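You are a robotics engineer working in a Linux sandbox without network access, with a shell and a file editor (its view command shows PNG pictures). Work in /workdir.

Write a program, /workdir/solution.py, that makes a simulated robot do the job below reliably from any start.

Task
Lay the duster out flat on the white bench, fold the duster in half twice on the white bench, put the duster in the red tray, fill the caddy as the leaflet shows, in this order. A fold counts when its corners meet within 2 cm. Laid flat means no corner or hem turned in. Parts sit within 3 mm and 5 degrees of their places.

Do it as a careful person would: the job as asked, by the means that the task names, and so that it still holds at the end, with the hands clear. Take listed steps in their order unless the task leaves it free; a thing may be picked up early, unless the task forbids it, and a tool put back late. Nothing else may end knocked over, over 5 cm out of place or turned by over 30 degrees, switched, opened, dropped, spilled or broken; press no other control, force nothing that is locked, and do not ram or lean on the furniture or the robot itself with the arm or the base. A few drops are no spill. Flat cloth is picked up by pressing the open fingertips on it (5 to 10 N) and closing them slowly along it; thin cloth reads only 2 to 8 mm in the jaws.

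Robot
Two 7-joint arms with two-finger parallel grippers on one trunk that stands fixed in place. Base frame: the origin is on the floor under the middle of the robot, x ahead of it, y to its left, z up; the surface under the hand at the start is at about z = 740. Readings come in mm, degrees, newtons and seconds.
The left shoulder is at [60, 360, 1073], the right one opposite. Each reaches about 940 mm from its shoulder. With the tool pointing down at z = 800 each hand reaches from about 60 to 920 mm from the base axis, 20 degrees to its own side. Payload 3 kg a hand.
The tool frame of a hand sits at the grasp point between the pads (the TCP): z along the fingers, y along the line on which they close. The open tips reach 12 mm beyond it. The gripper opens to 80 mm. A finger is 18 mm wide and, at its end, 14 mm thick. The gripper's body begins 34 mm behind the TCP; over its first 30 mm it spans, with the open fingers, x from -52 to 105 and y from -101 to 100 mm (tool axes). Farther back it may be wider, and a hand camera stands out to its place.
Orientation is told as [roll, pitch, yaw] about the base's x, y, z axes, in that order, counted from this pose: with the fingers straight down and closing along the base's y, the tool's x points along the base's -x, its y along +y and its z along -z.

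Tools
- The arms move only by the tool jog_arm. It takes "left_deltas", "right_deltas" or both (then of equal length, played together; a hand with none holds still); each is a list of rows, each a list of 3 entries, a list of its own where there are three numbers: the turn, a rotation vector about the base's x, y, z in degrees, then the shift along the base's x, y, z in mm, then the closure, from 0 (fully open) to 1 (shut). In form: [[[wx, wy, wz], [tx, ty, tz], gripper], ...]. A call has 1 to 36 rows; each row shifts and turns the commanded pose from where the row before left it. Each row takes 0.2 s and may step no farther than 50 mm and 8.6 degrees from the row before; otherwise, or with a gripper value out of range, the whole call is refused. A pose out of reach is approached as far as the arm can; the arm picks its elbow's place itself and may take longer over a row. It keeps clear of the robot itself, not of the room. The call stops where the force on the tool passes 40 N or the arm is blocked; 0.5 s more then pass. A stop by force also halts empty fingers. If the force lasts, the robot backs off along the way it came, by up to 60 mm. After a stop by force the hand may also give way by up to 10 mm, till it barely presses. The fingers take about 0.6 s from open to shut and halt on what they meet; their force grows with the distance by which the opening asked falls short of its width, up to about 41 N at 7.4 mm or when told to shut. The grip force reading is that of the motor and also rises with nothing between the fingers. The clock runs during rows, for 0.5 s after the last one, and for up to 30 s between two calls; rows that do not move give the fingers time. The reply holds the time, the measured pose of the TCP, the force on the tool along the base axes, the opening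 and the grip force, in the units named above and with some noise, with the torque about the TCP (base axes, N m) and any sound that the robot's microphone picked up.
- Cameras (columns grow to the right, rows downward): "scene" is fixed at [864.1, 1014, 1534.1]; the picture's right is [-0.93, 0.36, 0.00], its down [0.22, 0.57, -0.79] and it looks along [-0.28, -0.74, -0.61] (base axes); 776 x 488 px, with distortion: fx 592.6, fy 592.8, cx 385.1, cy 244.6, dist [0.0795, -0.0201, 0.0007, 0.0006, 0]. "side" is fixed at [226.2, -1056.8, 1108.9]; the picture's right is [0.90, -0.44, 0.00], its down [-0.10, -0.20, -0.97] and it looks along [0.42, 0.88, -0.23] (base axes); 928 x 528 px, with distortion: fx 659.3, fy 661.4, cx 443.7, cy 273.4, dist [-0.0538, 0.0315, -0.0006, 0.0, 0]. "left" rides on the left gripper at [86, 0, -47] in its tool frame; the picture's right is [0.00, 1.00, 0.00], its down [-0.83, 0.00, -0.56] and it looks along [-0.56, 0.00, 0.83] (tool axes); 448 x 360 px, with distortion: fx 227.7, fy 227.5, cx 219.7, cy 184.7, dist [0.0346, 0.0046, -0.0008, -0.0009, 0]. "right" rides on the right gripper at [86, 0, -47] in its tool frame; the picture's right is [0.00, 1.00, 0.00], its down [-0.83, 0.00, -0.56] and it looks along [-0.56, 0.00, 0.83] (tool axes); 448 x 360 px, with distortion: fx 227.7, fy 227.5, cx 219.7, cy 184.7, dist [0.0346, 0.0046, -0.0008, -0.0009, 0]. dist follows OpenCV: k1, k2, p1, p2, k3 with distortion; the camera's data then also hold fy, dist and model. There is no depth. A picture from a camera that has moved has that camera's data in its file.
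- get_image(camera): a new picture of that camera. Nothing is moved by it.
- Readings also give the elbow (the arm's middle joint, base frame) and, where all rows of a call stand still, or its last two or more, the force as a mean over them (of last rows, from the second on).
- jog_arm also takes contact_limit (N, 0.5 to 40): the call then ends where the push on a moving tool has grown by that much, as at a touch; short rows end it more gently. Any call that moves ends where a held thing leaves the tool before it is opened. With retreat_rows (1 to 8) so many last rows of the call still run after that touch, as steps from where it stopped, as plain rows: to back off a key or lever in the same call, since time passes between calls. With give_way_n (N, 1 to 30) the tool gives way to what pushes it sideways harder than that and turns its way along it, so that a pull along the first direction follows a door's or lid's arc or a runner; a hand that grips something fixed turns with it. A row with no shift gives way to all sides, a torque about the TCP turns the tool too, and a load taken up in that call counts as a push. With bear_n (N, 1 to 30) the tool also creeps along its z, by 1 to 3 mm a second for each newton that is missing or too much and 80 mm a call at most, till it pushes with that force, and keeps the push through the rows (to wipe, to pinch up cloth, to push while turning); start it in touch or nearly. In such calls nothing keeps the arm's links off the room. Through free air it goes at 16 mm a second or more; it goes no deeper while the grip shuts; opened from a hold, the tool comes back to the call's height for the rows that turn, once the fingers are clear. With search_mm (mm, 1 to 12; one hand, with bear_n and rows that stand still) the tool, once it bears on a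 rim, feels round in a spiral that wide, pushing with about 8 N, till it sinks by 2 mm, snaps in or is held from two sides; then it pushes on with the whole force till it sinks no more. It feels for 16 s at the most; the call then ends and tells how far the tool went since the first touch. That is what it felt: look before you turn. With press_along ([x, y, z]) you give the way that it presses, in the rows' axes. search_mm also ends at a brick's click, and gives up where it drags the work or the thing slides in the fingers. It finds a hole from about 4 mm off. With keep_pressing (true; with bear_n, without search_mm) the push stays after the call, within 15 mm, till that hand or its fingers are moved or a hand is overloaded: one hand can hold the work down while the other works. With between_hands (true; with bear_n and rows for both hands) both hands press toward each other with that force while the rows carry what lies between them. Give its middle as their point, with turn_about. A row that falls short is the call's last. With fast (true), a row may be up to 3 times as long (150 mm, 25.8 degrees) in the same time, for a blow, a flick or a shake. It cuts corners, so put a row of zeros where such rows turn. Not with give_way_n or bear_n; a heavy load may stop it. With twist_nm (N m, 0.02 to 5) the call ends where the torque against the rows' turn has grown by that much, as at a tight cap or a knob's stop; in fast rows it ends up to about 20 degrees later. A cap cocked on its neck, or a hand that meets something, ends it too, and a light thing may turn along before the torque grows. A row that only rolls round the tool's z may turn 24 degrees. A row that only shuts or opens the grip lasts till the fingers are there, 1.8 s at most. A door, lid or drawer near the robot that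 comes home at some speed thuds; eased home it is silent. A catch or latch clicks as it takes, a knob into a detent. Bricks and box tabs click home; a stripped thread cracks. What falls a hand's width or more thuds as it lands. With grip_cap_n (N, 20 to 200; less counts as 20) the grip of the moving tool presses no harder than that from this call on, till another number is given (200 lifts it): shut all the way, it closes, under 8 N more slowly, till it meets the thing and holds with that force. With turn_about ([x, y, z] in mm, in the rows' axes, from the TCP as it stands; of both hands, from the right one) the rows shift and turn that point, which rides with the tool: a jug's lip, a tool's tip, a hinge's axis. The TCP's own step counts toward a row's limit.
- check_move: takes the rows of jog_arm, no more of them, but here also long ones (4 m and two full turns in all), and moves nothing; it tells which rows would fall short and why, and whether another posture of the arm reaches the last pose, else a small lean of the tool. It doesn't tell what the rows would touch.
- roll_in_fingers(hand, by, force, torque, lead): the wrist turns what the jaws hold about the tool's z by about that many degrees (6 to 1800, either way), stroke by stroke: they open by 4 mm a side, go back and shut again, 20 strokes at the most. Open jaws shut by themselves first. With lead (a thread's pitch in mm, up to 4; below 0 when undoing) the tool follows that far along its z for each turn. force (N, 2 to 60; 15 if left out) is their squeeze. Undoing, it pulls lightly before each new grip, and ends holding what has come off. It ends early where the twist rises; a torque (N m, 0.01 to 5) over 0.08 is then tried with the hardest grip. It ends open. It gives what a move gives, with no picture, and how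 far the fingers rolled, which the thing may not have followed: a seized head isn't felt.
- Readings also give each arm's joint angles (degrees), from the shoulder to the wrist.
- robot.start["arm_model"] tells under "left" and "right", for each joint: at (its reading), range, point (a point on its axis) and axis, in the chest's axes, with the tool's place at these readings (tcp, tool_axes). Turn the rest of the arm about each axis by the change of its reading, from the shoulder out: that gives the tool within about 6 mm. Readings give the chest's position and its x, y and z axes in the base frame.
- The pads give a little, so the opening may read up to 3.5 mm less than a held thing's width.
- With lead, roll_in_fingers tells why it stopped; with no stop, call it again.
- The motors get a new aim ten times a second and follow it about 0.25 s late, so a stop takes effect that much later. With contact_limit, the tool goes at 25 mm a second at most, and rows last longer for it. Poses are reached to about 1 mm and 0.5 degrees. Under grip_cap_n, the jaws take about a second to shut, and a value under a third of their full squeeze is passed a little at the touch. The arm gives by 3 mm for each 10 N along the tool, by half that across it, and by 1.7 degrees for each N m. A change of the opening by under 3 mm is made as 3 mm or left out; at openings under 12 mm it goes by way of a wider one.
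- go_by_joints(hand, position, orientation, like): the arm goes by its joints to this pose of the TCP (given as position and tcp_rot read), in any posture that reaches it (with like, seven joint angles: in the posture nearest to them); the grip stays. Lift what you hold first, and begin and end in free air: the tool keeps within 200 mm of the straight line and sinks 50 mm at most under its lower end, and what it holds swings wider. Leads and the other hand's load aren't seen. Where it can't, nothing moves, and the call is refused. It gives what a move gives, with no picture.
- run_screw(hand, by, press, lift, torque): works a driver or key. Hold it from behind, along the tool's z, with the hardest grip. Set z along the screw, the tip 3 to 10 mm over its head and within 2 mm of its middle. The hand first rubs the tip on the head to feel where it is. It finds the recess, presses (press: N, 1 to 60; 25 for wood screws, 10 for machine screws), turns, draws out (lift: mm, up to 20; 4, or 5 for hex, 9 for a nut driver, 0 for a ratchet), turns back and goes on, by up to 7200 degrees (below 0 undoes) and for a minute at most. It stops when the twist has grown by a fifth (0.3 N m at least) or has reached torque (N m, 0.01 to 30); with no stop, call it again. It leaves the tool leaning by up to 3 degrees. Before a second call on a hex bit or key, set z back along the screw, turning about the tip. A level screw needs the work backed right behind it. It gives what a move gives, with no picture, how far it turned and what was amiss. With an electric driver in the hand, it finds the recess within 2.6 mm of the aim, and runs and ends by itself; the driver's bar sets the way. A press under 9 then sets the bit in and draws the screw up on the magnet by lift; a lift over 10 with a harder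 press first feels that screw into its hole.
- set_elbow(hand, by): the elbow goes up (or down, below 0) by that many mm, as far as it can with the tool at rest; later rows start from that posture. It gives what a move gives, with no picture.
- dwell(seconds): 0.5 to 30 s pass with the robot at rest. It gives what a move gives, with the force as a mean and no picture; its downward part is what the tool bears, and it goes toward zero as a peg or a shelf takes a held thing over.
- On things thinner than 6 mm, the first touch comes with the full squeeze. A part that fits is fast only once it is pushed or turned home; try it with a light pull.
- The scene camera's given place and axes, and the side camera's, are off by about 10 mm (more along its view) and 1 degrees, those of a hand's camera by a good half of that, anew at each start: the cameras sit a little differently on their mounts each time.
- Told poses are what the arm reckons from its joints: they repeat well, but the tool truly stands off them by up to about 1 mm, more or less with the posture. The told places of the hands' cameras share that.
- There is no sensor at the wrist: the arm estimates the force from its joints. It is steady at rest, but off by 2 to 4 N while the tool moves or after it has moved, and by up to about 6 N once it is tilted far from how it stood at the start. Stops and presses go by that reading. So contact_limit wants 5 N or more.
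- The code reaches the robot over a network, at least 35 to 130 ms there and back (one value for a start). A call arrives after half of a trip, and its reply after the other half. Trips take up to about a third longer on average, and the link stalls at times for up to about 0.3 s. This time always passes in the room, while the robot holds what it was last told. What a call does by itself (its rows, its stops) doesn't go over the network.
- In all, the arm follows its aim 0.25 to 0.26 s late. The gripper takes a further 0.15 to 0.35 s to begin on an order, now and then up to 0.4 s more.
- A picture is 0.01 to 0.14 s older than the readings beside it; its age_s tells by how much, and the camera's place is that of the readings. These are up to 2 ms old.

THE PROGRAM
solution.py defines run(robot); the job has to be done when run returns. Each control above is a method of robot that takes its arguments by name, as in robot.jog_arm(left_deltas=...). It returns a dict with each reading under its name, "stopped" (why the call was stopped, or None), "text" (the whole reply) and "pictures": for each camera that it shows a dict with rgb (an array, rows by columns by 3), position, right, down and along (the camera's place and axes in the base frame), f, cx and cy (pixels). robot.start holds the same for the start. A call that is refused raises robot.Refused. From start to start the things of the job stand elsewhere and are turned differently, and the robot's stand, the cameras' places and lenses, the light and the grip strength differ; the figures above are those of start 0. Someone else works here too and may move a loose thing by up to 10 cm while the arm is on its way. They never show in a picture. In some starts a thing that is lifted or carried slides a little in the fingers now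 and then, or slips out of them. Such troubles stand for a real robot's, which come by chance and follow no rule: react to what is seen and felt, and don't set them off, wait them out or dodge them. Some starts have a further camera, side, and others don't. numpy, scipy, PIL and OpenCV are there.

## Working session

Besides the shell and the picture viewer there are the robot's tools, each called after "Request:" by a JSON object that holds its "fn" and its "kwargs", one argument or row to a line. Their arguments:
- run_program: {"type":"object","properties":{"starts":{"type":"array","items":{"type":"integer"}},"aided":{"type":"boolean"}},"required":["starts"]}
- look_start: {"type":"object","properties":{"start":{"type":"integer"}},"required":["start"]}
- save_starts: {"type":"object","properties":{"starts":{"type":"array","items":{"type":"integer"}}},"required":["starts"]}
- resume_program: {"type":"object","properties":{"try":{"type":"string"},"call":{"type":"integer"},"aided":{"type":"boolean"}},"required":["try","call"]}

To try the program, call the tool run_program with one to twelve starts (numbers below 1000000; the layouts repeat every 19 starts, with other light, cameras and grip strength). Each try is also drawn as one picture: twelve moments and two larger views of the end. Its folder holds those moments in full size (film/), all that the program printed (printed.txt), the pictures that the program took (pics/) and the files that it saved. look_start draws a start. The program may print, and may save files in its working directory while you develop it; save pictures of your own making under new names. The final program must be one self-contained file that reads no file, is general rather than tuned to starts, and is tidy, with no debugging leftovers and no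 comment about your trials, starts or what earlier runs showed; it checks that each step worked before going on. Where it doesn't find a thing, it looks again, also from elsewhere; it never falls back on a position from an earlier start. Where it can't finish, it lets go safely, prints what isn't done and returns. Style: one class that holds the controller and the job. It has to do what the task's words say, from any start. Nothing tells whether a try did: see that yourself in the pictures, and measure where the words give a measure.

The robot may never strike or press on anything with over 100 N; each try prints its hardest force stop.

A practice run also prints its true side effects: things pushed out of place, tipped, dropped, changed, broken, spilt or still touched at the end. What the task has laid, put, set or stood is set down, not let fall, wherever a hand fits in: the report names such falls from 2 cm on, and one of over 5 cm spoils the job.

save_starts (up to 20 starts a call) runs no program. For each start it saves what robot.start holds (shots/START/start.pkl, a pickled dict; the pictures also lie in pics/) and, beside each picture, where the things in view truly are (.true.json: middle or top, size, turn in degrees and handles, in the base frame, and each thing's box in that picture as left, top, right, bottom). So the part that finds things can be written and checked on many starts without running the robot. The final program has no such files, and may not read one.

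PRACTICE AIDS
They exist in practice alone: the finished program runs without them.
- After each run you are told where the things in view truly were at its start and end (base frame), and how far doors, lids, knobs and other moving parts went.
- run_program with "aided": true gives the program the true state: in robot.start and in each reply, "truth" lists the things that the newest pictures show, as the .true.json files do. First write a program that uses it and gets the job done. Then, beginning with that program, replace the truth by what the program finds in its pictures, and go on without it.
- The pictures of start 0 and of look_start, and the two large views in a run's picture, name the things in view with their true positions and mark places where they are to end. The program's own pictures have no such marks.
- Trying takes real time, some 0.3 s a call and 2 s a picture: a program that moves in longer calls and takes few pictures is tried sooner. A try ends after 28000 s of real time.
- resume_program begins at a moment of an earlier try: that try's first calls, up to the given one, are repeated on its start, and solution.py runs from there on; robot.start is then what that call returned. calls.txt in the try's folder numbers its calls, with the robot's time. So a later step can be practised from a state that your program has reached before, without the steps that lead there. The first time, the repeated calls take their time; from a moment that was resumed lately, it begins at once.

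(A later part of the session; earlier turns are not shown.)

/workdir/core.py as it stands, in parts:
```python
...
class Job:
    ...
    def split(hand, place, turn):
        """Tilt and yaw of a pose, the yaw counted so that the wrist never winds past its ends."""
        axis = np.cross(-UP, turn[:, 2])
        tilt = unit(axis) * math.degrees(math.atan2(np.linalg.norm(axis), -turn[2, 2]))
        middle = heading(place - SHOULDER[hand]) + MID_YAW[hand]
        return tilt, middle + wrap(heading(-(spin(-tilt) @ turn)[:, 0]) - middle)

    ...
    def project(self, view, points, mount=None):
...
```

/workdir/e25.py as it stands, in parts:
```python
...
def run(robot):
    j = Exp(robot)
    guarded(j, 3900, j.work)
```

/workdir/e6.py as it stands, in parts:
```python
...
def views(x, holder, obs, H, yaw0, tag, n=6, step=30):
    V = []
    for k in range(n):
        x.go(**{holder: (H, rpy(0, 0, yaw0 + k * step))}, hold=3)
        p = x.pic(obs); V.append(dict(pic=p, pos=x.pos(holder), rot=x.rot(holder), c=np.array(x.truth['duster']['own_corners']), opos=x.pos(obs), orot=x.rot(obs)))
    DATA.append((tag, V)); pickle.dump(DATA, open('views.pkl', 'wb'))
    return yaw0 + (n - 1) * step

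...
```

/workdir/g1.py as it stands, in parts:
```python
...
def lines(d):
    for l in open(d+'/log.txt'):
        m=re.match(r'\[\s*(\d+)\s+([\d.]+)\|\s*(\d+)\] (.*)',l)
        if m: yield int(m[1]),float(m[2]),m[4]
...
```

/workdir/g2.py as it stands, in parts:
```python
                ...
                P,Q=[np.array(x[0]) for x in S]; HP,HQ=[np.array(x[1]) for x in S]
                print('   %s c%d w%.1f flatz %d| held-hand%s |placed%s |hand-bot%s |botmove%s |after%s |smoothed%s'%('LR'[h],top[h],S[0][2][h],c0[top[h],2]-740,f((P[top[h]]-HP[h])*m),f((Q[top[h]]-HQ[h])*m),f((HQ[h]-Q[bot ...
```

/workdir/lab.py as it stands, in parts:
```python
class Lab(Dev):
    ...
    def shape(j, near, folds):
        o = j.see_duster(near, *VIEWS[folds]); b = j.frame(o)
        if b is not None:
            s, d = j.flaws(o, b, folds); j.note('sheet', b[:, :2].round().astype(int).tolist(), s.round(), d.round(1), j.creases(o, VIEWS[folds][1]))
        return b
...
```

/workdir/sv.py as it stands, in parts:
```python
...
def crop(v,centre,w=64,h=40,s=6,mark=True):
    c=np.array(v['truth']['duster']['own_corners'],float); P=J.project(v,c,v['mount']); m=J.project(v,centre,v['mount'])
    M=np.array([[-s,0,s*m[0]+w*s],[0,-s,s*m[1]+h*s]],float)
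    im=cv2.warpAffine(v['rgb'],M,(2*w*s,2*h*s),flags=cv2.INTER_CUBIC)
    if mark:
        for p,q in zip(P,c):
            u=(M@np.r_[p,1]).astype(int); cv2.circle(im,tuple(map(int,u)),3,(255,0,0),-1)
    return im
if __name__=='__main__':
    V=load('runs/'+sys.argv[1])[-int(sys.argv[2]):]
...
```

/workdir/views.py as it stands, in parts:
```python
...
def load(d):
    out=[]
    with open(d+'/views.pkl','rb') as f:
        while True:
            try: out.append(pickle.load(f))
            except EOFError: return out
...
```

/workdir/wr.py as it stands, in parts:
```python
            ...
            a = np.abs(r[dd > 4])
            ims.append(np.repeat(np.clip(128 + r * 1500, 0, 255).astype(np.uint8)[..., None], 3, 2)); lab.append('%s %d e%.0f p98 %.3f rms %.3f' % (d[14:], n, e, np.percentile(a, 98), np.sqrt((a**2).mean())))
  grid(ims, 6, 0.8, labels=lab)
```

```bash
cd /workdir; cat > g3.py <<'E'
import sys,glob,ast,re,numpy as np
from g1 import lines
R=[]
for d in sorted(glob.glob('runs/%s_*'%sys.argv[1])):
    L=list(lines(d)); st=d.split('start')[1]
    for i,(n,t,s) in enumerate(L):
        if s.startswith('FOLDING 0'):
            tr0=[x for _,_,x in L[:i] if x.startswith('TRUE')][-1]; c0=np.array(ast.literal_eval(tr0[5:tr0.index(' top')]))
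            sh=[x for _,_,x in L[:i] if x.startswith('sheet')][-1]; box=np.array(ast.literal_eval(sh[6:sh.index(' folds')]))
            k=np.argsort(c0[:,0]); bot=k[:2][np.argsort(-c0[k[:2],1])]; top=k[2:][np.argsort(-c0[k[2:],1])]
            S=[]; T=[]
            for _,_,x in L[i+1:]:
                if x.startswith('STAGE'): S.append(ast.literal_eval(x[x.index('['):].replace(']] [','],],[').replace(']] [','],],[')))
                if x.startswith('TRUE'): T.append(np.array(ast.literal_eval(x[5:x.index(' top')])))
                if x.startswith(('VERDICT','DO','FOLD')): break
            if len(S)<2 or len(T)<2: continue
            f=lambda v:''.join('%4d'%a for a in v)
            for h in (0,1):
                m=np.array([1,1-2*h,1])
                P,Q=[np.array(x[0]) for x in S]; HP,HQ=[np.array(x[1]) for x in S]
                near=lambda c: box[np.argmin(np.linalg.norm(box-c[:2],axis=1))]
                R.append((int((P[top[h]]-HP[h])[2]<-7),s.split()[-3],'%4s %4d %s w%.1f| true-box top%s bot%s| hand-top0%s| botmove pinched%s placed%s after%s smoothed%s| err%s'%(st,n,'LR'[h],S[0][2][h],f((c0[top[h]]-np.r_[near(c0[top[h]]),741])*m),f((c0[bot[h]]-np.r_[near(c0[bot[h]]),741])*m),f(((HP[h]-c0[top[h]])*m)[:2]),f(((P[bot[h]]-c0[bot[h]])*m)[:2]),f(((Q[bot[h]]-c0[bot[h]])*m)[:2]),f(((T[0][bot[h]]-c0[bot[h]])*m)[:2]),f(((T[1][bot[h]]-c0[bot[h]])*m)[:2]),f((T[1][top[h]]-T[1][bot[h]])*m))))
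for r in sorted(R,key=lambda r:r[:2]): print('up  ' if not r[0] else 'loop',r[1][:3],r[2])
E
python3 g3.py 048
```

```text
up   hin  102  600 L w2.6| true-box top  -2   0   2 bot   3  -1   0| hand-top0 -31 -12| botmove pinched   3   0 placed   3  -1 after   2  -2 smoothed  -6 -14| err  47 -26   7
up   hin  102  785 L w2.2| true-box top   0   3   6 bot   1   0   0| hand-top0 -28 -18| botmove pinched   8  -3 placed   8  -3 after   8  -3 smoothed   5   0| err -12   5   2
up   hin  103  217 L w1.8| true-box top   5  -6   7 bot   5   2   0| hand-top0 -34  -8| botmove pinched   3   2 placed   3   0 after   4  -1 smoothed  -2  -3| err  -4 -15  10
up   hin  103  806 R w2.5| true-box top  -2   3   8 bot   2   0   5| hand-top0 -27 -16| botmove pinched   2   0 placed   3   1 after   3   1 smoothed  -1   3| err -12  -4   4
up   hin  106  638 L w2.2| true-box top  -7  -1  15 bot   4  -1   8| hand-top0 -21 -12| botmove pinched   7   3 placed   0   1 after  -1   1 smoothed -12  10| err   2  -3   2
up   hin  110  400 L w1.9| true-box top  -4   1  15 bot   4   2   8| hand-top0 -25 -15| botmove pinched  11   4 placed  11   4 after  11   5 smoothed   7   5| err -14  -9  -4
up   hin  113  651 L w2.4| true-box top   5  -6   5 bot  12 -19  21| hand-top0 -34 -10| botmove pinched  10   0 placed   4   1 after   0   5 smoothed  -7  13| err -11  -3   1
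up   hin   97  369 L w2.2| true-box top   7   5   3 bot   4  -4   8| hand-top0 -35 -19| botmove pinched   6  -6 placed   6  -6 after   6  -5 smoothed  -1  -1| err -15  -3   2
up   hin   97  369 R w1.8| true-box top   2  -4  12 bot   1   1   2| hand-top0 -31  -9| botmove pinched  12   5 placed  12   5 after  12   5 smoothed   7   5| err -17  -9  -2
up   hin   97  512 L w2.6| true-box top   2  -2  10 bot   3  -1   2| hand-top0 -31  -9| botmove pinched   5  -1 placed  -1  -2 after  -1  -2 smoothed  -7   3| err  -4  -7   0
up   hin   97  512 R w1.8| true-box top   1   1   4 bot   5  -3   7| hand-top0 -29 -16| botmove pinched   5   0 placed   6  -1 after   5   0 smoothed   1  -1| err  -9  -5  -2
up   low  100  456 L w2.4| true-box top   1  -3   6 bot   5  -5   9| hand-top0 -33 -11| botmove pinched   3  -2 placed   3  -1 after   2   0 smoothed  -3  -2| err  -4  -3   0
up   low  100  456 R w2.0| true-box top  -6   1  17 bot  20  -5   0| hand-top0 -28 -13| botmove pinched   1   3 placed  -1   3 after   1   0 smoothed -14   9| err  -1  -2  14
up   low  102  220 L w1.9| true-box top   4   2   8 bot   2  -1   4| hand-top0 -33 -15| botmove pinched   7   0 placed   5  -2 after   4  -2 smoothed  -1   0| err  -2   1   1
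up   low  102  220 R w2.5| true-box top   5  -6   4 bot   2  -2   0| hand-top0 -34  -7| botmove pinched   5   1 placed  -1   1 after  -1   1 smoothed  -5   4| err  -2  -7   7
up   low  103  641 L w2.1| true-box top   2  -1  11 bot   3   0   4| hand-top0 -31 -11| botmove pinched   9   3 placed   9   3 after   8   3 smoothed   6   4| err -16 -11   0
up   low  106  267 L w1.9| true-box top  -6 -12  18 bot  -1  -1   0| hand-top0 -23  -3| botmove pinched  13   8 placed   9   7 after   8   8 smoothed   2   9| err  -6  -9   0
up   low  106  267 R w1.9| true-box top  -3   5  11 bot   1  -3   0| hand-top0 -27 -15| botmove pinched   4  -6 placed   4  -6 after   4  -4 smoothed   2  -2| err   7   3   0
up   low  110  151 L w2.1| true-box top   1   5   5 bot   0   2   0| hand-top0 -30 -19| botmove pinched   2  -4 placed   3  -4 after   3  -4 smoothed   0  -2| err  10   5   1
up   low  110  151 R w1.9| true-box top  -5 -11  24 bot   4  -3   3| hand-top0 -24  -1| botmove pinched   3   6 placed  -1   6 after   0   7 smoothed  -5   8| err  -1  -7   1
up   low   97  160 R w1.8| true-box top  -8  -5  20 bot   2   1   0| hand-top0 -22  -6| botmove pinched   5  -2 placed   1  -1 after   1  -1 smoothed  -2   1| err  -6  -8   2
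up   ove  102  335 R w2.0| true-box top   4   0   3 bot   4 -10  10| hand-top0 -33 -15| botmove pinched   5   2 placed  -2   2 after  -4   5 smoothed  -4   7| err  64   4   3
up   ove  105  683 L w2.7| true-box top   0  -2  12 bot   2   3   3| hand-top0 -28 -11| botmove pinched   6   1 placed   6   1 after   5   1 smoothed   0   2| err -13 -11  -4
up   ove  105  683 R w2.1| true-box top   3  -2   5 bot   1   0   0| hand-top0 -33 -11| botmove pinched   3   0 placed   1  -1 after   1  -1 smoothed  -4   1| err  -5   4   1
up   ove  112  269 L w1.8| true-box top -11   1  15 bot  -4   4   0| hand-top0 -21 -10| botmove pinched   2  -1 placed   2  -1 after   2  -1 smoothed  -4  -1| err  12  -8   1
up   ove  112  482 L w1.8| true-box top  -1   2   4 bot   1  -4   9| hand-top0 -29 -16| botmove pinched   5  -2 placed  16  -3 after  10  -3 smoothed   4   3| err -12  -3  -5
up   ove   98  135 L w2.5| true-box top   3   1   9 bot   6  -4  11| hand-top0 -33 -14| botmove pinched   4  -1 placed  14  -1 after   4  -1 smoothed  -2   2| err -13   1   2
up   ove   98  135 R w1.8| true-box top   0  -9  19 bot   1   5   0| hand-top0 -30  -5| botmove pinched   7   2 placed  13   3 after  10   2 smoothed   6   3| err -11 -10   1
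up   ove   98  217 R w1.8| true-box top  -5  -1  12 bot   0   1   5| hand-top0 -25  -9| botmove pinched   7   0 placed   9   1 after   8  -1 smoothed   5   1| err -19  -5  -3
loop hin  102  600 R w2.7| true-box top   4  -3   1 bot   8 -14  17| hand-top0 -36 -13| botmove pinched   4   1 placed   2  12 after   2  11 smoothed -12  25| err   1 -17  19
loop hin  102  785 R w2.5| true-box top   1  -4  10 bot   0   3   0| hand-top0 -31  -7| botmove pinched  14   2 placed  14   2 after  14   1 smoothed  12   2| err -30 -19  10
loop hin  103  217 R w2.4| true-box top   0   0   0 bot   5  -2   6| hand-top0 -30 -12| botmove pinched   4   0 placed   4   0 after   4   0 smoothed  -4   6| err  -8   4   5
loop hin  103  417 L w2.4| true-box top   8   0   3 bot   2   0   0| hand-top0 -38 -12| botmove pinched   7   1 placed   5   0 after   4  -1 smoothed   0   3| err  -4   2  12
loop hin  103  417 R w2.4| true-box top   2   0   0 bot   6  -4  10| hand-top0 -32 -14| botmove pinched   6  -1 placed   6  -1 after   2   0 smoothed   2   0| err -13  -2  11
loop hin  103  806 L w2.4| true-box top   3   0   0 bot   3  -2   5| hand-top0 -32 -13| botmove pinched   5   1 placed   3  -1 after   1  -4 smoothed  -3   0| err  -3 -12  14
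loop hin  106  638 R w1.9| true-box top  -1   2  11 bot   0  -3   4| hand-top0 -29 -14| botmove pinched   5   0 placed   5  -1 after   5  -1 smoothed   0  -5| err   3   4   1
loop hin  110  400 R w1.9| true-box top  -1   0   0 bot   4  -3   7| hand-top0 -29 -12| botmove pinched   6  -4 placed   6  -4 after   5  -4 smoothed   3  -1| err  -1   2   3
loop hin  112  787 L w1.8| true-box top   2  -3   0 bot   1  -2   7| hand-top0 -31 -11| botmove pinched   9  -5 placed   8  -5 after   8  -4 smoothed   4  -2| err   2   5   7
loop hin  112  787 R w1.8| true-box top   2  -3   0 bot   4   2   0| hand-top0 -31  -9| botmove pinched  16   5 placed  16   4 after  16   5 smoothed  13   6| err -19 -14  10
loop hin  113  651 R w2.2| true-box top  -3   2   0 bot   1   2   0| hand-top0 -28 -14| botmove pinched   8   3 placed   5   2 after   5   2 smoothed   1   4| err  -3  -4  14
loop hin   98  368 L w2.2| true-box top   3  -5   0 bot   2  -4   0| hand-top0 -31 -10| botmove pinched   6   2 placed   6   2 after   6   2 smoothed   6   4| err  -4  -8  13
loop hin   98  368 R w2.5| true-box top  -1   8   7 bot   4   2   8| hand-top0 -30 -19| botmove pinched   1  -1 placed   1  -1 after   1  -1 smoothed  -1   2| err  -1   5   4
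loop low  103  326 L w2.5| true-box top   7   2   2 bot   1   1   0| hand-top0 -36 -13| botmove pinched   2  -2 placed  -4  -2 after  -6  -2 smoothed -12   0| err   6   9  10
loop low  103  326 R w2.4| true-box top   6   1   0 bot   3   0   3| hand-top0 -35 -14| botmove pinched   7   0 placed   7  -1 after   7  -1 smoothed   4   1| err -20  -9   3
loop low  103  641 R w2.7| true-box top   4   1   0 bot   3  -1   4| hand-top0 -33 -15| botmove pinched   7  -3 placed   4  -5 after   4  -4 smoothed   0  -3| err   2   0  19
loop low   95  122 L w2.5| true-box top   9  -4   3 bot   1  -1   2| hand-top0 -39  -7| botmove pinched   6   1 placed   5   1 after   5   1 smoothed   0   4| err -10  -6   4
loop low   95  122 R w2.1| true-box top   0  -3  11 bot   1   1   0| hand-top0 -29 -12| botmove pinched   4   0 placed   3  -1 after   3  -2 smoothed  -4  -3| err   5   2   0
loop low   97  160 L w1.8| true-box top   2   1   0 bot  -1   3   0| hand-top0 -30 -16| botmove pinched   8   4 placed   8   4 after   8   4 smoothed   5   4| err   8   3   5
loop low   97  244 L w2.0| true-box top   3  -3   0 bot   2   2   0| hand-top0 -33 -10| botmove pinched  12   3 placed  11   3 after  12   2 smoothed   8   5| err -15 -18  10
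loop low   97  244 R w2.0| true-box top   4  -4   0 bot   3   0   0| hand-top0 -34 -10| botmove pinched   7  -3 placed   7  -3 after   7  -3 smoothed   4  -2| err  -5   5   2
loop ove  100  664 L w2.4| true-box top   4  -1   1 bot   4  -6   9| hand-top0 -33 -13| botmove pinched   3  -2 placed   4  -2 after   4  -3 smoothed -15   8| err  -1   6   0
loop ove  100  664 R w2.0| true-box top   2   3   1 bot   4   3   8| hand-top0 -31 -16| botmove pinched   5   3 placed  -9  -1 after  -9   0 smoothed  -9  -7| err  44 -26  16
loop ove  102  335 L w2.5| true-box top   7  -2   0 bot   1   4   0| hand-top0 -37 -10| botmove pinched   4  -1 placed   2  -1 after   0  -1 smoothed  -1  -3| err  53  -5   5
loop ove  105  339 L w2.0| true-box top   3   0   0 bot   4  -1   1| hand-top0 -33 -13| botmove pinched  11   6 placed  12   6 after  12   5 smoothed   7   7| err -24 -23   8
loop ove  105  339 R w2.7| true-box top   1   2   0 bot   5  -4  14| hand-top0 -30 -15| botmove pinched   3  -4 placed  -1  -5 after  -4  -3 smoothed  -9   1| err  -6   6   8
loop ove  106  530 L w2.2| true-box top   2  -3   0 bot   1  -3   4| hand-top0 -30 -13| botmove pinched   7   3 placed   8   4 after   3   3 smoothed   2  -1| err -16  -4   7
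loop ove  106  530 R w2.5| true-box top   5  -4   0 bot   1   0   0| hand-top0 -35  -7| botmove pinched   2  -3 placed   2  -2 after   1  -2 smoothed  -5   3| err  -5  -2  17
loop ove  112  269 R w1.8| true-box top  -2   0   1 bot  14 -13   0| hand-top0 -29 -16| botmove pinched   7   2 placed   5   3 after   5   3 smoothed  -2   4| err  -7  19   6
loop ove  112  482 R w1.8| true-box top   0  -2   0 bot   1   0   0| hand-top0 -29 -11| botmove pinched   3   2 placed  -2   2 after  -2   1 smoothed  -5   2| err  -6  -6  15
loop ove   98  217 L w2.2| true-box top   3   0   0 bot   0  -1   0| hand-top0 -31 -15| botmove pinched   7  -1 placed   7  -1 after   7  -1 smoothed   3   0| err -18  -8  -1
```

```bash
cd /workdir; cat sv.py; cat views.py; cat > g4.py <<'E'
import sys,glob,pickle,numpy as np,cv2
import core
def load(d):
    V=[]
    with open(d+'/views.pkl','rb') as f:
        while True:
            try: V.append(pickle.load(f))
            except Exception: break
    return V
class J(core.Job):
    def __init__(s): s.mount={h:np.zeros(6) for h in core.HANDS}
j=J()
def proj(v,P): return j.project(v,P,v['mount'])
def sheet(T,cols,name='v/a.png'):
    h=max(t.shape[0] for t in T); w=max(t.shape[1] for t in T)
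    T=[np.pad(t,((0,h-t.shape[0]+2),(0,w-t.shape[1]+2),(0,0))) for t in T]; T+=[T[0]*0]*(-len(T)%cols)
    cv2.imwrite(name,np.vstack([np.hstack(T[i:i+cols]) for i in range(0,len(T),cols)])[...,::-1])
if __name__=='__main__':
    T=[]
    for d in sorted(glob.glob('runs/%s_*'%sys.argv[1])):
        for v in load(d):
            if v['last']==sys.argv[2]:
                c=np.array(v['truth']['duster']['own_corners'],float); p=proj(v,c); m=p.mean(0).astype(int)
                im=np.pad(v['rgb'],((100,100),(100,100),(0,0)))[m[1]+40:m[1]+160,m[0]+10:m[0]+190]
                im=cv2.resize(im,None,fx=2.6,fy=2.6,interpolation=cv2.INTER_CUBIC)
                for q in p: cv2.circle(im,tuple(((q-m+(90,60))*2.6).astype(int)),2,(255,0,0),-1)
                cv2.putText(im,'%s %d e%.0f'%(d[14:],v['n'],np.linalg.norm(c[:,None,:2]-c[:,:2],axis=2).max()),(3,14),0,0.5,(0,0,255),1)
                T.append(im)
    sheet(T,4)
E
python3 g4.py 048 slant
```

```text
import sys
from views import *
from core import *
J=Job.__new__(Job)
def crop(v,centre,w=64,h=40,s=6,mark=True):
    c=np.array(v['truth']['duster']['own_corners'],float); P=J.project(v,c,v['mount']); m=J.project(v,centre,v['mount'])
    M=np.array([[-s,0,s*m[0]+w*s],[0,-s,s*m[1]+h*s]],float)
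    im=cv2.warpAffine(v['rgb'],M,(2*w*s,2*h*s),flags=cv2.INTER_CUBIC)
    if mark:
        for p,q in zip(P,c):
            u=(M@np.r_[p,1]).astype(int); cv2.circle(im,tuple(map(int,u)),3,(255,0,0),-1)
    return im
if __name__=='__main__':
    V=load('runs/'+sys.argv[1])[-int(sys.argv[2]):]
    grid([crop(v,np.array(v['truth']['duster']['own_corners'],float).mean(0)) for v in V],2,1)
import pickle,glob,sys,numpy as np,cv2
def load(d):
    out=[]
    with open(d+'/views.pkl','rb') as f:
        while True:
            try: out.append(pickle.load(f))
            except EOFError: return out
def grid(ims,cols,scale,out='v/a.png',labels=None):
    T=[]
    for i,im in enumerate(ims):
        im=cv2.resize(np.ascontiguousarray(im),None,fx=scale,fy=scale,interpolation=cv2.INTER_AREA if scale<1 else cv2.INTER_CUBIC)
        if T: im=cv2.resize(im,T[0].shape[1::-1])
        if labels: cv2.putText(im,str(labels[i]),(2,12),0,0.42,(255,0,0),1)
        T.append(im)
    while len(T)%cols: T.append(T[0]*0)
    cv2.imwrite(out,np.vstack([np.hstack(T[i:i+cols]) for i in range(0,len(T),cols)])[:,:,::-1])
if __name__=='__main__':
    ims=[];L=[]
    for d in sys.argv[3:]:
        d,_,sel=d.partition(':'); V=load('runs/'+d)
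        if sel and sel[0].isalpha(): V=[v for v in V if v['camera']==sel]
        elif sel:
            a,b=map(int,sel.split('-')); V=[v for v in V if a<=v['n']<=b]
        ims+=[v['rgb'] for v in V]; L+=['%s %d'%(d[9:],v['n']) for v in V]
    grid(ims,int(sys.argv[1]),float(sys.argv[2]),labels=L)
```

View /workdir/v/a.png

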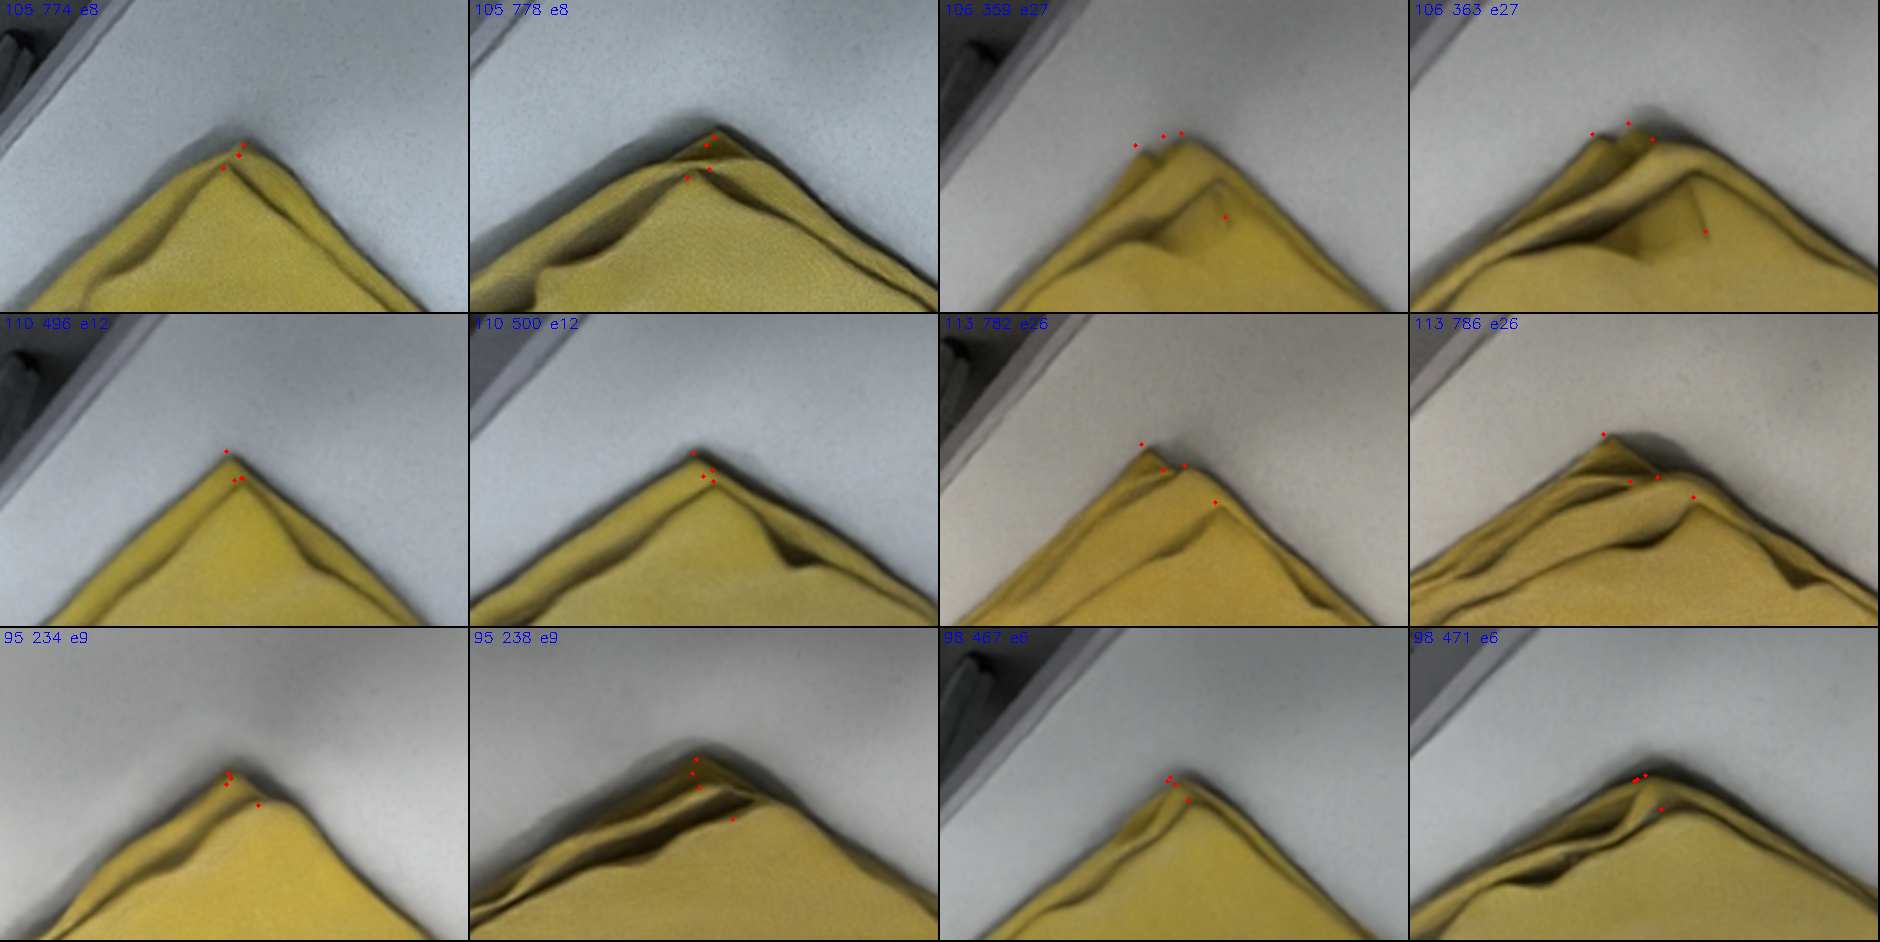

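```bash
cd /workdir; cat > g5.py <<'E'
import sys
from g4 import *
T=[]
for a in sys.argv[2:]:
    st,lo,hi=a.split(':')
    for v in load('runs/%s_start%s'%(sys.argv[1],st)):
        if v['last'] in('pinched','placed') and int(lo)<=v['n']<=int(hi):
            c=np.array(v['truth']['duster']['own_corners'],float); p=proj(v,c); im=v['rgb'].copy()
            for q in p:
                if np.abs(q).max()<600: cv2.circle(im,tuple(map(int,q)),2,(255,0,0),-1)
            cv2.putText(im,'%s %d %s %s'%(st,v['n'],v['camera'],v['last']),(3,14),0,0.5,(255,0,0),1); T.append(im)
sheet(T,4)
E
python3 g5.py 048 97:160:180 102:785:800 95:182:200; grep -h -B3 "VERDICT 2" runs/048*/log.txt | grep -E "sheet|VERDICT" | sed 's/\[\[.*\]\]//' | cut -c1-150
```

```text
[508 944.0|2436] sheet  folds 2 [ 0. -7.  2. 14.] [7.9 6.4 3.  3.4] shear 8 creases 900
[508 944.0|2436] VERDICT 2 0.0 False true 75 fumbles 0
[754 1392.4|3569] sheet  folds 2 [2. 0. 0. 9.] [3.1 7.9 2.7 2.8] shear 2 creases 162
[754 1392.4|3569] VERDICT 2 0.0 True true 8 fumbles 0
[339 681.5|1967] sheet  folds 2 [5. 3. 1. 2.] [4.4 9.9 2.4 2. ] shear -5 creases 208
[339 681.5|1967] VERDICT 2 0.0 False true 27 fumbles 0
[476 924.8|2615] sheet  folds 2 [ 5. -0.  1.  5.] [2.9 9.  2.4 2.2] shear -2 creases 0
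[476 924.8|2615] VERDICT 2 0.0 False true 12 fumbles 0
[516 993.2|2797] sheet  folds 2 [-0.  0.  0.  6.] [3.  2.  5.6 3.3] shear 5 creases 0
[516 993.2|2797] VERDICT 2 4.0 True true 13 fumbles 0
[762 1428.7|3780] sheet  folds 2 [ 2. -1.  0.  5.] [3.  3.6 3.4 2.4] shear 1 creases 280
[762 1428.7|3780] VERDICT 2 0.0 True true 27 fumbles 0
[213 408.0|1192] sheet  folds 2 [ 5. -0. -0.  6.] [3.4 8.6 2.8 2.6] shear -2 creases 118
[213 408.0|1192] VERDICT 2 0.0 False true 9 fumbles 0
[255 480.1|1384] sheet  folds 2 [-1. -3.  0.  2.] [3.4 8.6 1.9 3. ] shear 5 creases 90
[255 480.1|1384] VERDICT 2 4.0 False true 7 fumbles 0
[447 838.6|2236] sheet  folds 2 [ 5. -0. -0.  1.] [2.2 1.5 1.4 2.2] shear -2 creases 51
[447 838.6|2236] VERDICT 2 0.0 True true 7 fumbles 0
[486 904.9|2385] sheet  folds 2 [-0. -2. -0.  4.] [2.2 2.4 3.6 2.1] shear 7 creases 2
[486 904.9|2385] VERDICT 2 4.0 True true 10 fumbles 0
```

View /workdir/v/a.png

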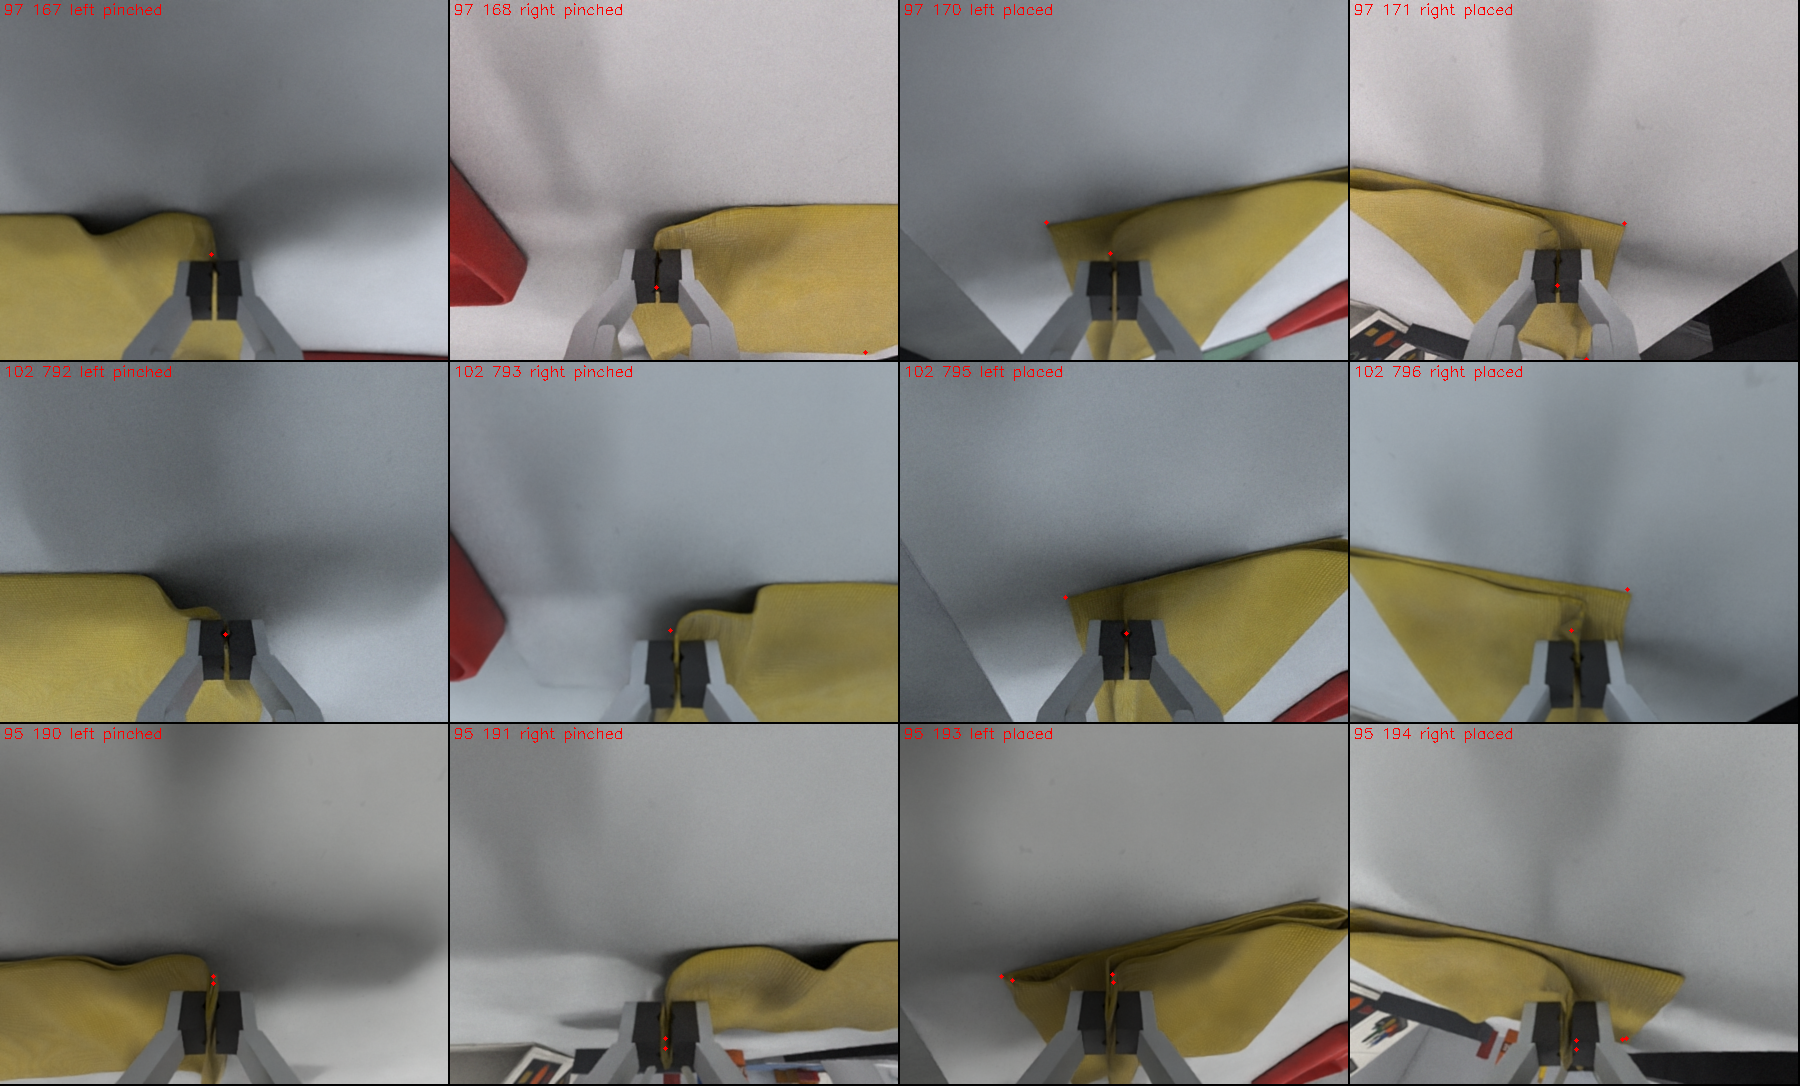

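```bash
cd /workdir; cat > g6.py <<'E'
import sys,glob,ast,re,numpy as np
from g1 import lines
R=[]
for d in sorted(glob.glob('runs/%s_*'%sys.argv[1])):
    L=list(lines(d)); st=d.split('start')[1]
    for i,(n,t,s) in enumerate(L):
        if s.startswith('TRUE'): c0=np.array(ast.literal_eval(s[5:s.index(' top')]))
        if s.startswith('sheet'): box=np.array(ast.literal_eval(s[6:s.index(' folds')]))
        if s.startswith('FOLDING 0'):
            k=np.argsort(c0[:,0]); bot=k[:2][np.argsort(-c0[k[:2],1])]; top=k[2:][np.argsort(-c0[k[2:],1])]
        if s.startswith('FOLDING 1'):
            w=[ast.literal_eval(x[8:x.index('}')+1]) for _,_,x in L[i:] if x.startswith('pinched')]
            if not w: continue
            c=box[np.argmax(box@[1,1])]
            R.append((w[0]['left'],'%4s %4d %s w %s  L1 %s L2 %s'%(st,n,s[10:18],list(w[0].values()),c0[bot[0]]-np.r_[c,741],c0[top[0]]-np.r_[c,741])))
for r in sorted(R): print(r[1])
E
python3 g6.py 048; python3 - <<'E'
import subprocess,re,numpy as np
o=subprocess.run('python3 g2.py 048',shell=True,capture_output=True,text=True,cwd='/workdir').stdout
A=[]
for l in o.split('\n'):
    if 'held-hand' in l:
        g=lambda k:[int(l[l.index(k)+len(k):][a:b]) for a,b in((0,4),(4,8),(8,11))]
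        A.append(g('held-hand')+g('hand-bot')+g('after')+g('smoothed'))
A=np.array(A,float); A=A[np.abs(A[:,9])<35]
for name,col,xs in(('dx',9,[3]),('dy',10,[4]),('dy',10,[4,1]),('dx0',6,[3]),('dy0',7,[4]),('dy0',7,[4,1])):
    X=np.column_stack([A[:,xs],np.ones(len(A))]); b=np.linalg.lstsq(X,A[:,col],rcond=None)[0]; print(name,xs,b.round(2),'sd',A[:,col].std().round(1),'->',(A[:,col]-X@b).std().round(1),'mean',A[:,col].mean().round(1),A[:,xs].mean(0).round(1))
E
```

```text
 106  685 inset 11 w [1.9, 2.2]  L1 [2 1 0] L2 [ 0 -3  2]
 103  686 inset 11 w [2.0, 10.8]  L1 [  5 -11   1] L2 [-8  3  0]
 106  571 inset 11 w [2.2, 2.8]  L1 [  5 -17   0] L2 [ 0 -1  7]
  97  206 inset 11 w [2.4, 10.4]  L1 [1 8 0] L2 [5 0 4]
  97  412 inset 11 w [2.4, 1.8]  L1 [ 3 -8  5] L2 [1 6 8]
 112  530 inset 11 w [2.4, 2.4]  L1 [-157   -1    8] L2 [-170   -4    3]
 112  546 inset 14 w [2.4, 2.4]  L1 [-161   -7    8] L2 [-172   -8    6]
 112  563 inset 17 w [2.4, 2.4]  L1 [-164   -4    8] L2 [-169   -1   10]
 102  269 inset 11 w [2.5, 5.7]  L1 [3 3 0] L2 [4 5 1]
 103  467 inset 11 w [2.5, 4.6]  L1 [3 0 0] L2 [ 5  3 12]
 106  715 inset 17 w [2.5, 2.8]  L1 [ 3 -9  6] L2 [ 1 -7  6]
 110  198 inset 11 w [2.5, 3.4]  L1 [0 5 0] L2 [ 7 -4  1]
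 113  692 inset 11 w [2.6, 3.1]  L1 [ 1 -9 10] L2 [-2  1 10]
 113  706 inset 14 w [2.6, 3.3]  L1 [ -6 -15  14] L2 [-5 -4 17]
 113  720 inset 17 w [2.6, 3.3]  L1 [-14 -10   5] L2 [-2 -4  8]
  95  168 inset 11 w [2.7, 4.4]  L1 [1 1 1] L2 [0 3 6]
 103  716 inset 17 w [2.8, 3.1]  L1 [ 4 -6  0] L2 [ 1 -2  5]
 106  730 inset 20 w [2.8, 1.9]  L1 [-17  -5   3] L2 [ 1 -7  0]
 112  579 inset 20 w [2.8, 2.1]  L1 [-159    4    7] L2 [-163    7    9]
 103  701 inset 14 w [2.9, 11.8]  L1 [  6 -12   2] L2 [-3 -2  0]
 106  699 inset 14 w [3.1, 2.5]  L1 [ -1 -12  15] L2 [-5 -6  9]
 103  849 inset 11 w [3.2, 4.9]  L1 [5 4 2] L2 [-4  3 15]
 113  734 inset 20 w [3.3, 3.3]  L1 [-17 -12   8] L2 [-8 -2  1]
 110  447 inset 11 w [3.4, 12.9]  L1 [ 3 -5  5] L2 [-7  8  0]
 103  481 inset 14 w [3.5, 3.9]  L1 [ 3 -7  0] L2 [-16   1   3]
 105  727 inset 11 w [3.6, 3.6]  L1 [ 5 -7  2] L2 [-4  3  0]
  95  182 inset 14 w [3.8, 4.6]  L1 [ 5 -5  1] L2 [-1 -1 10]
  98  415 inset 11 w [4.7, 13.3]  L1 [ 4 -3  0] L2 [-2 -1 14]
 106  309 inset 11 w [8.7, 4.7]  L1 [5 2 0] L2 [-2  5  0]
  97  558 inset 11 w [12.0, 7.2]  L1 [3 6 0] L2 [-4  7  1]
dx [3] [  1.08 -28.96] sd 8.6 -> 6.6 mean -6.6 [20.6]
dy [4] [0.82 6.26] sd 7.7 -> 6.3 mean -3.6 [-12.1]
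dy [4, 1] [0.65 0.34 2.01] sd 7.7 -> 5.9 mean -3.6 [-12.1   6.6]
dx0 [3] [  1.2  -26.87] sd 10.1 -> 8.0 mean -2.0 [20.6]
dy0 [4] [1.25 9.33] sd 9.4 -> 6.6 mean -5.8 [-12.1]
dy0 [4, 1] [0.99 0.54 2.65] sd 9.4 -> 5.5 mean -5.8 [-12.1   6.6]
```

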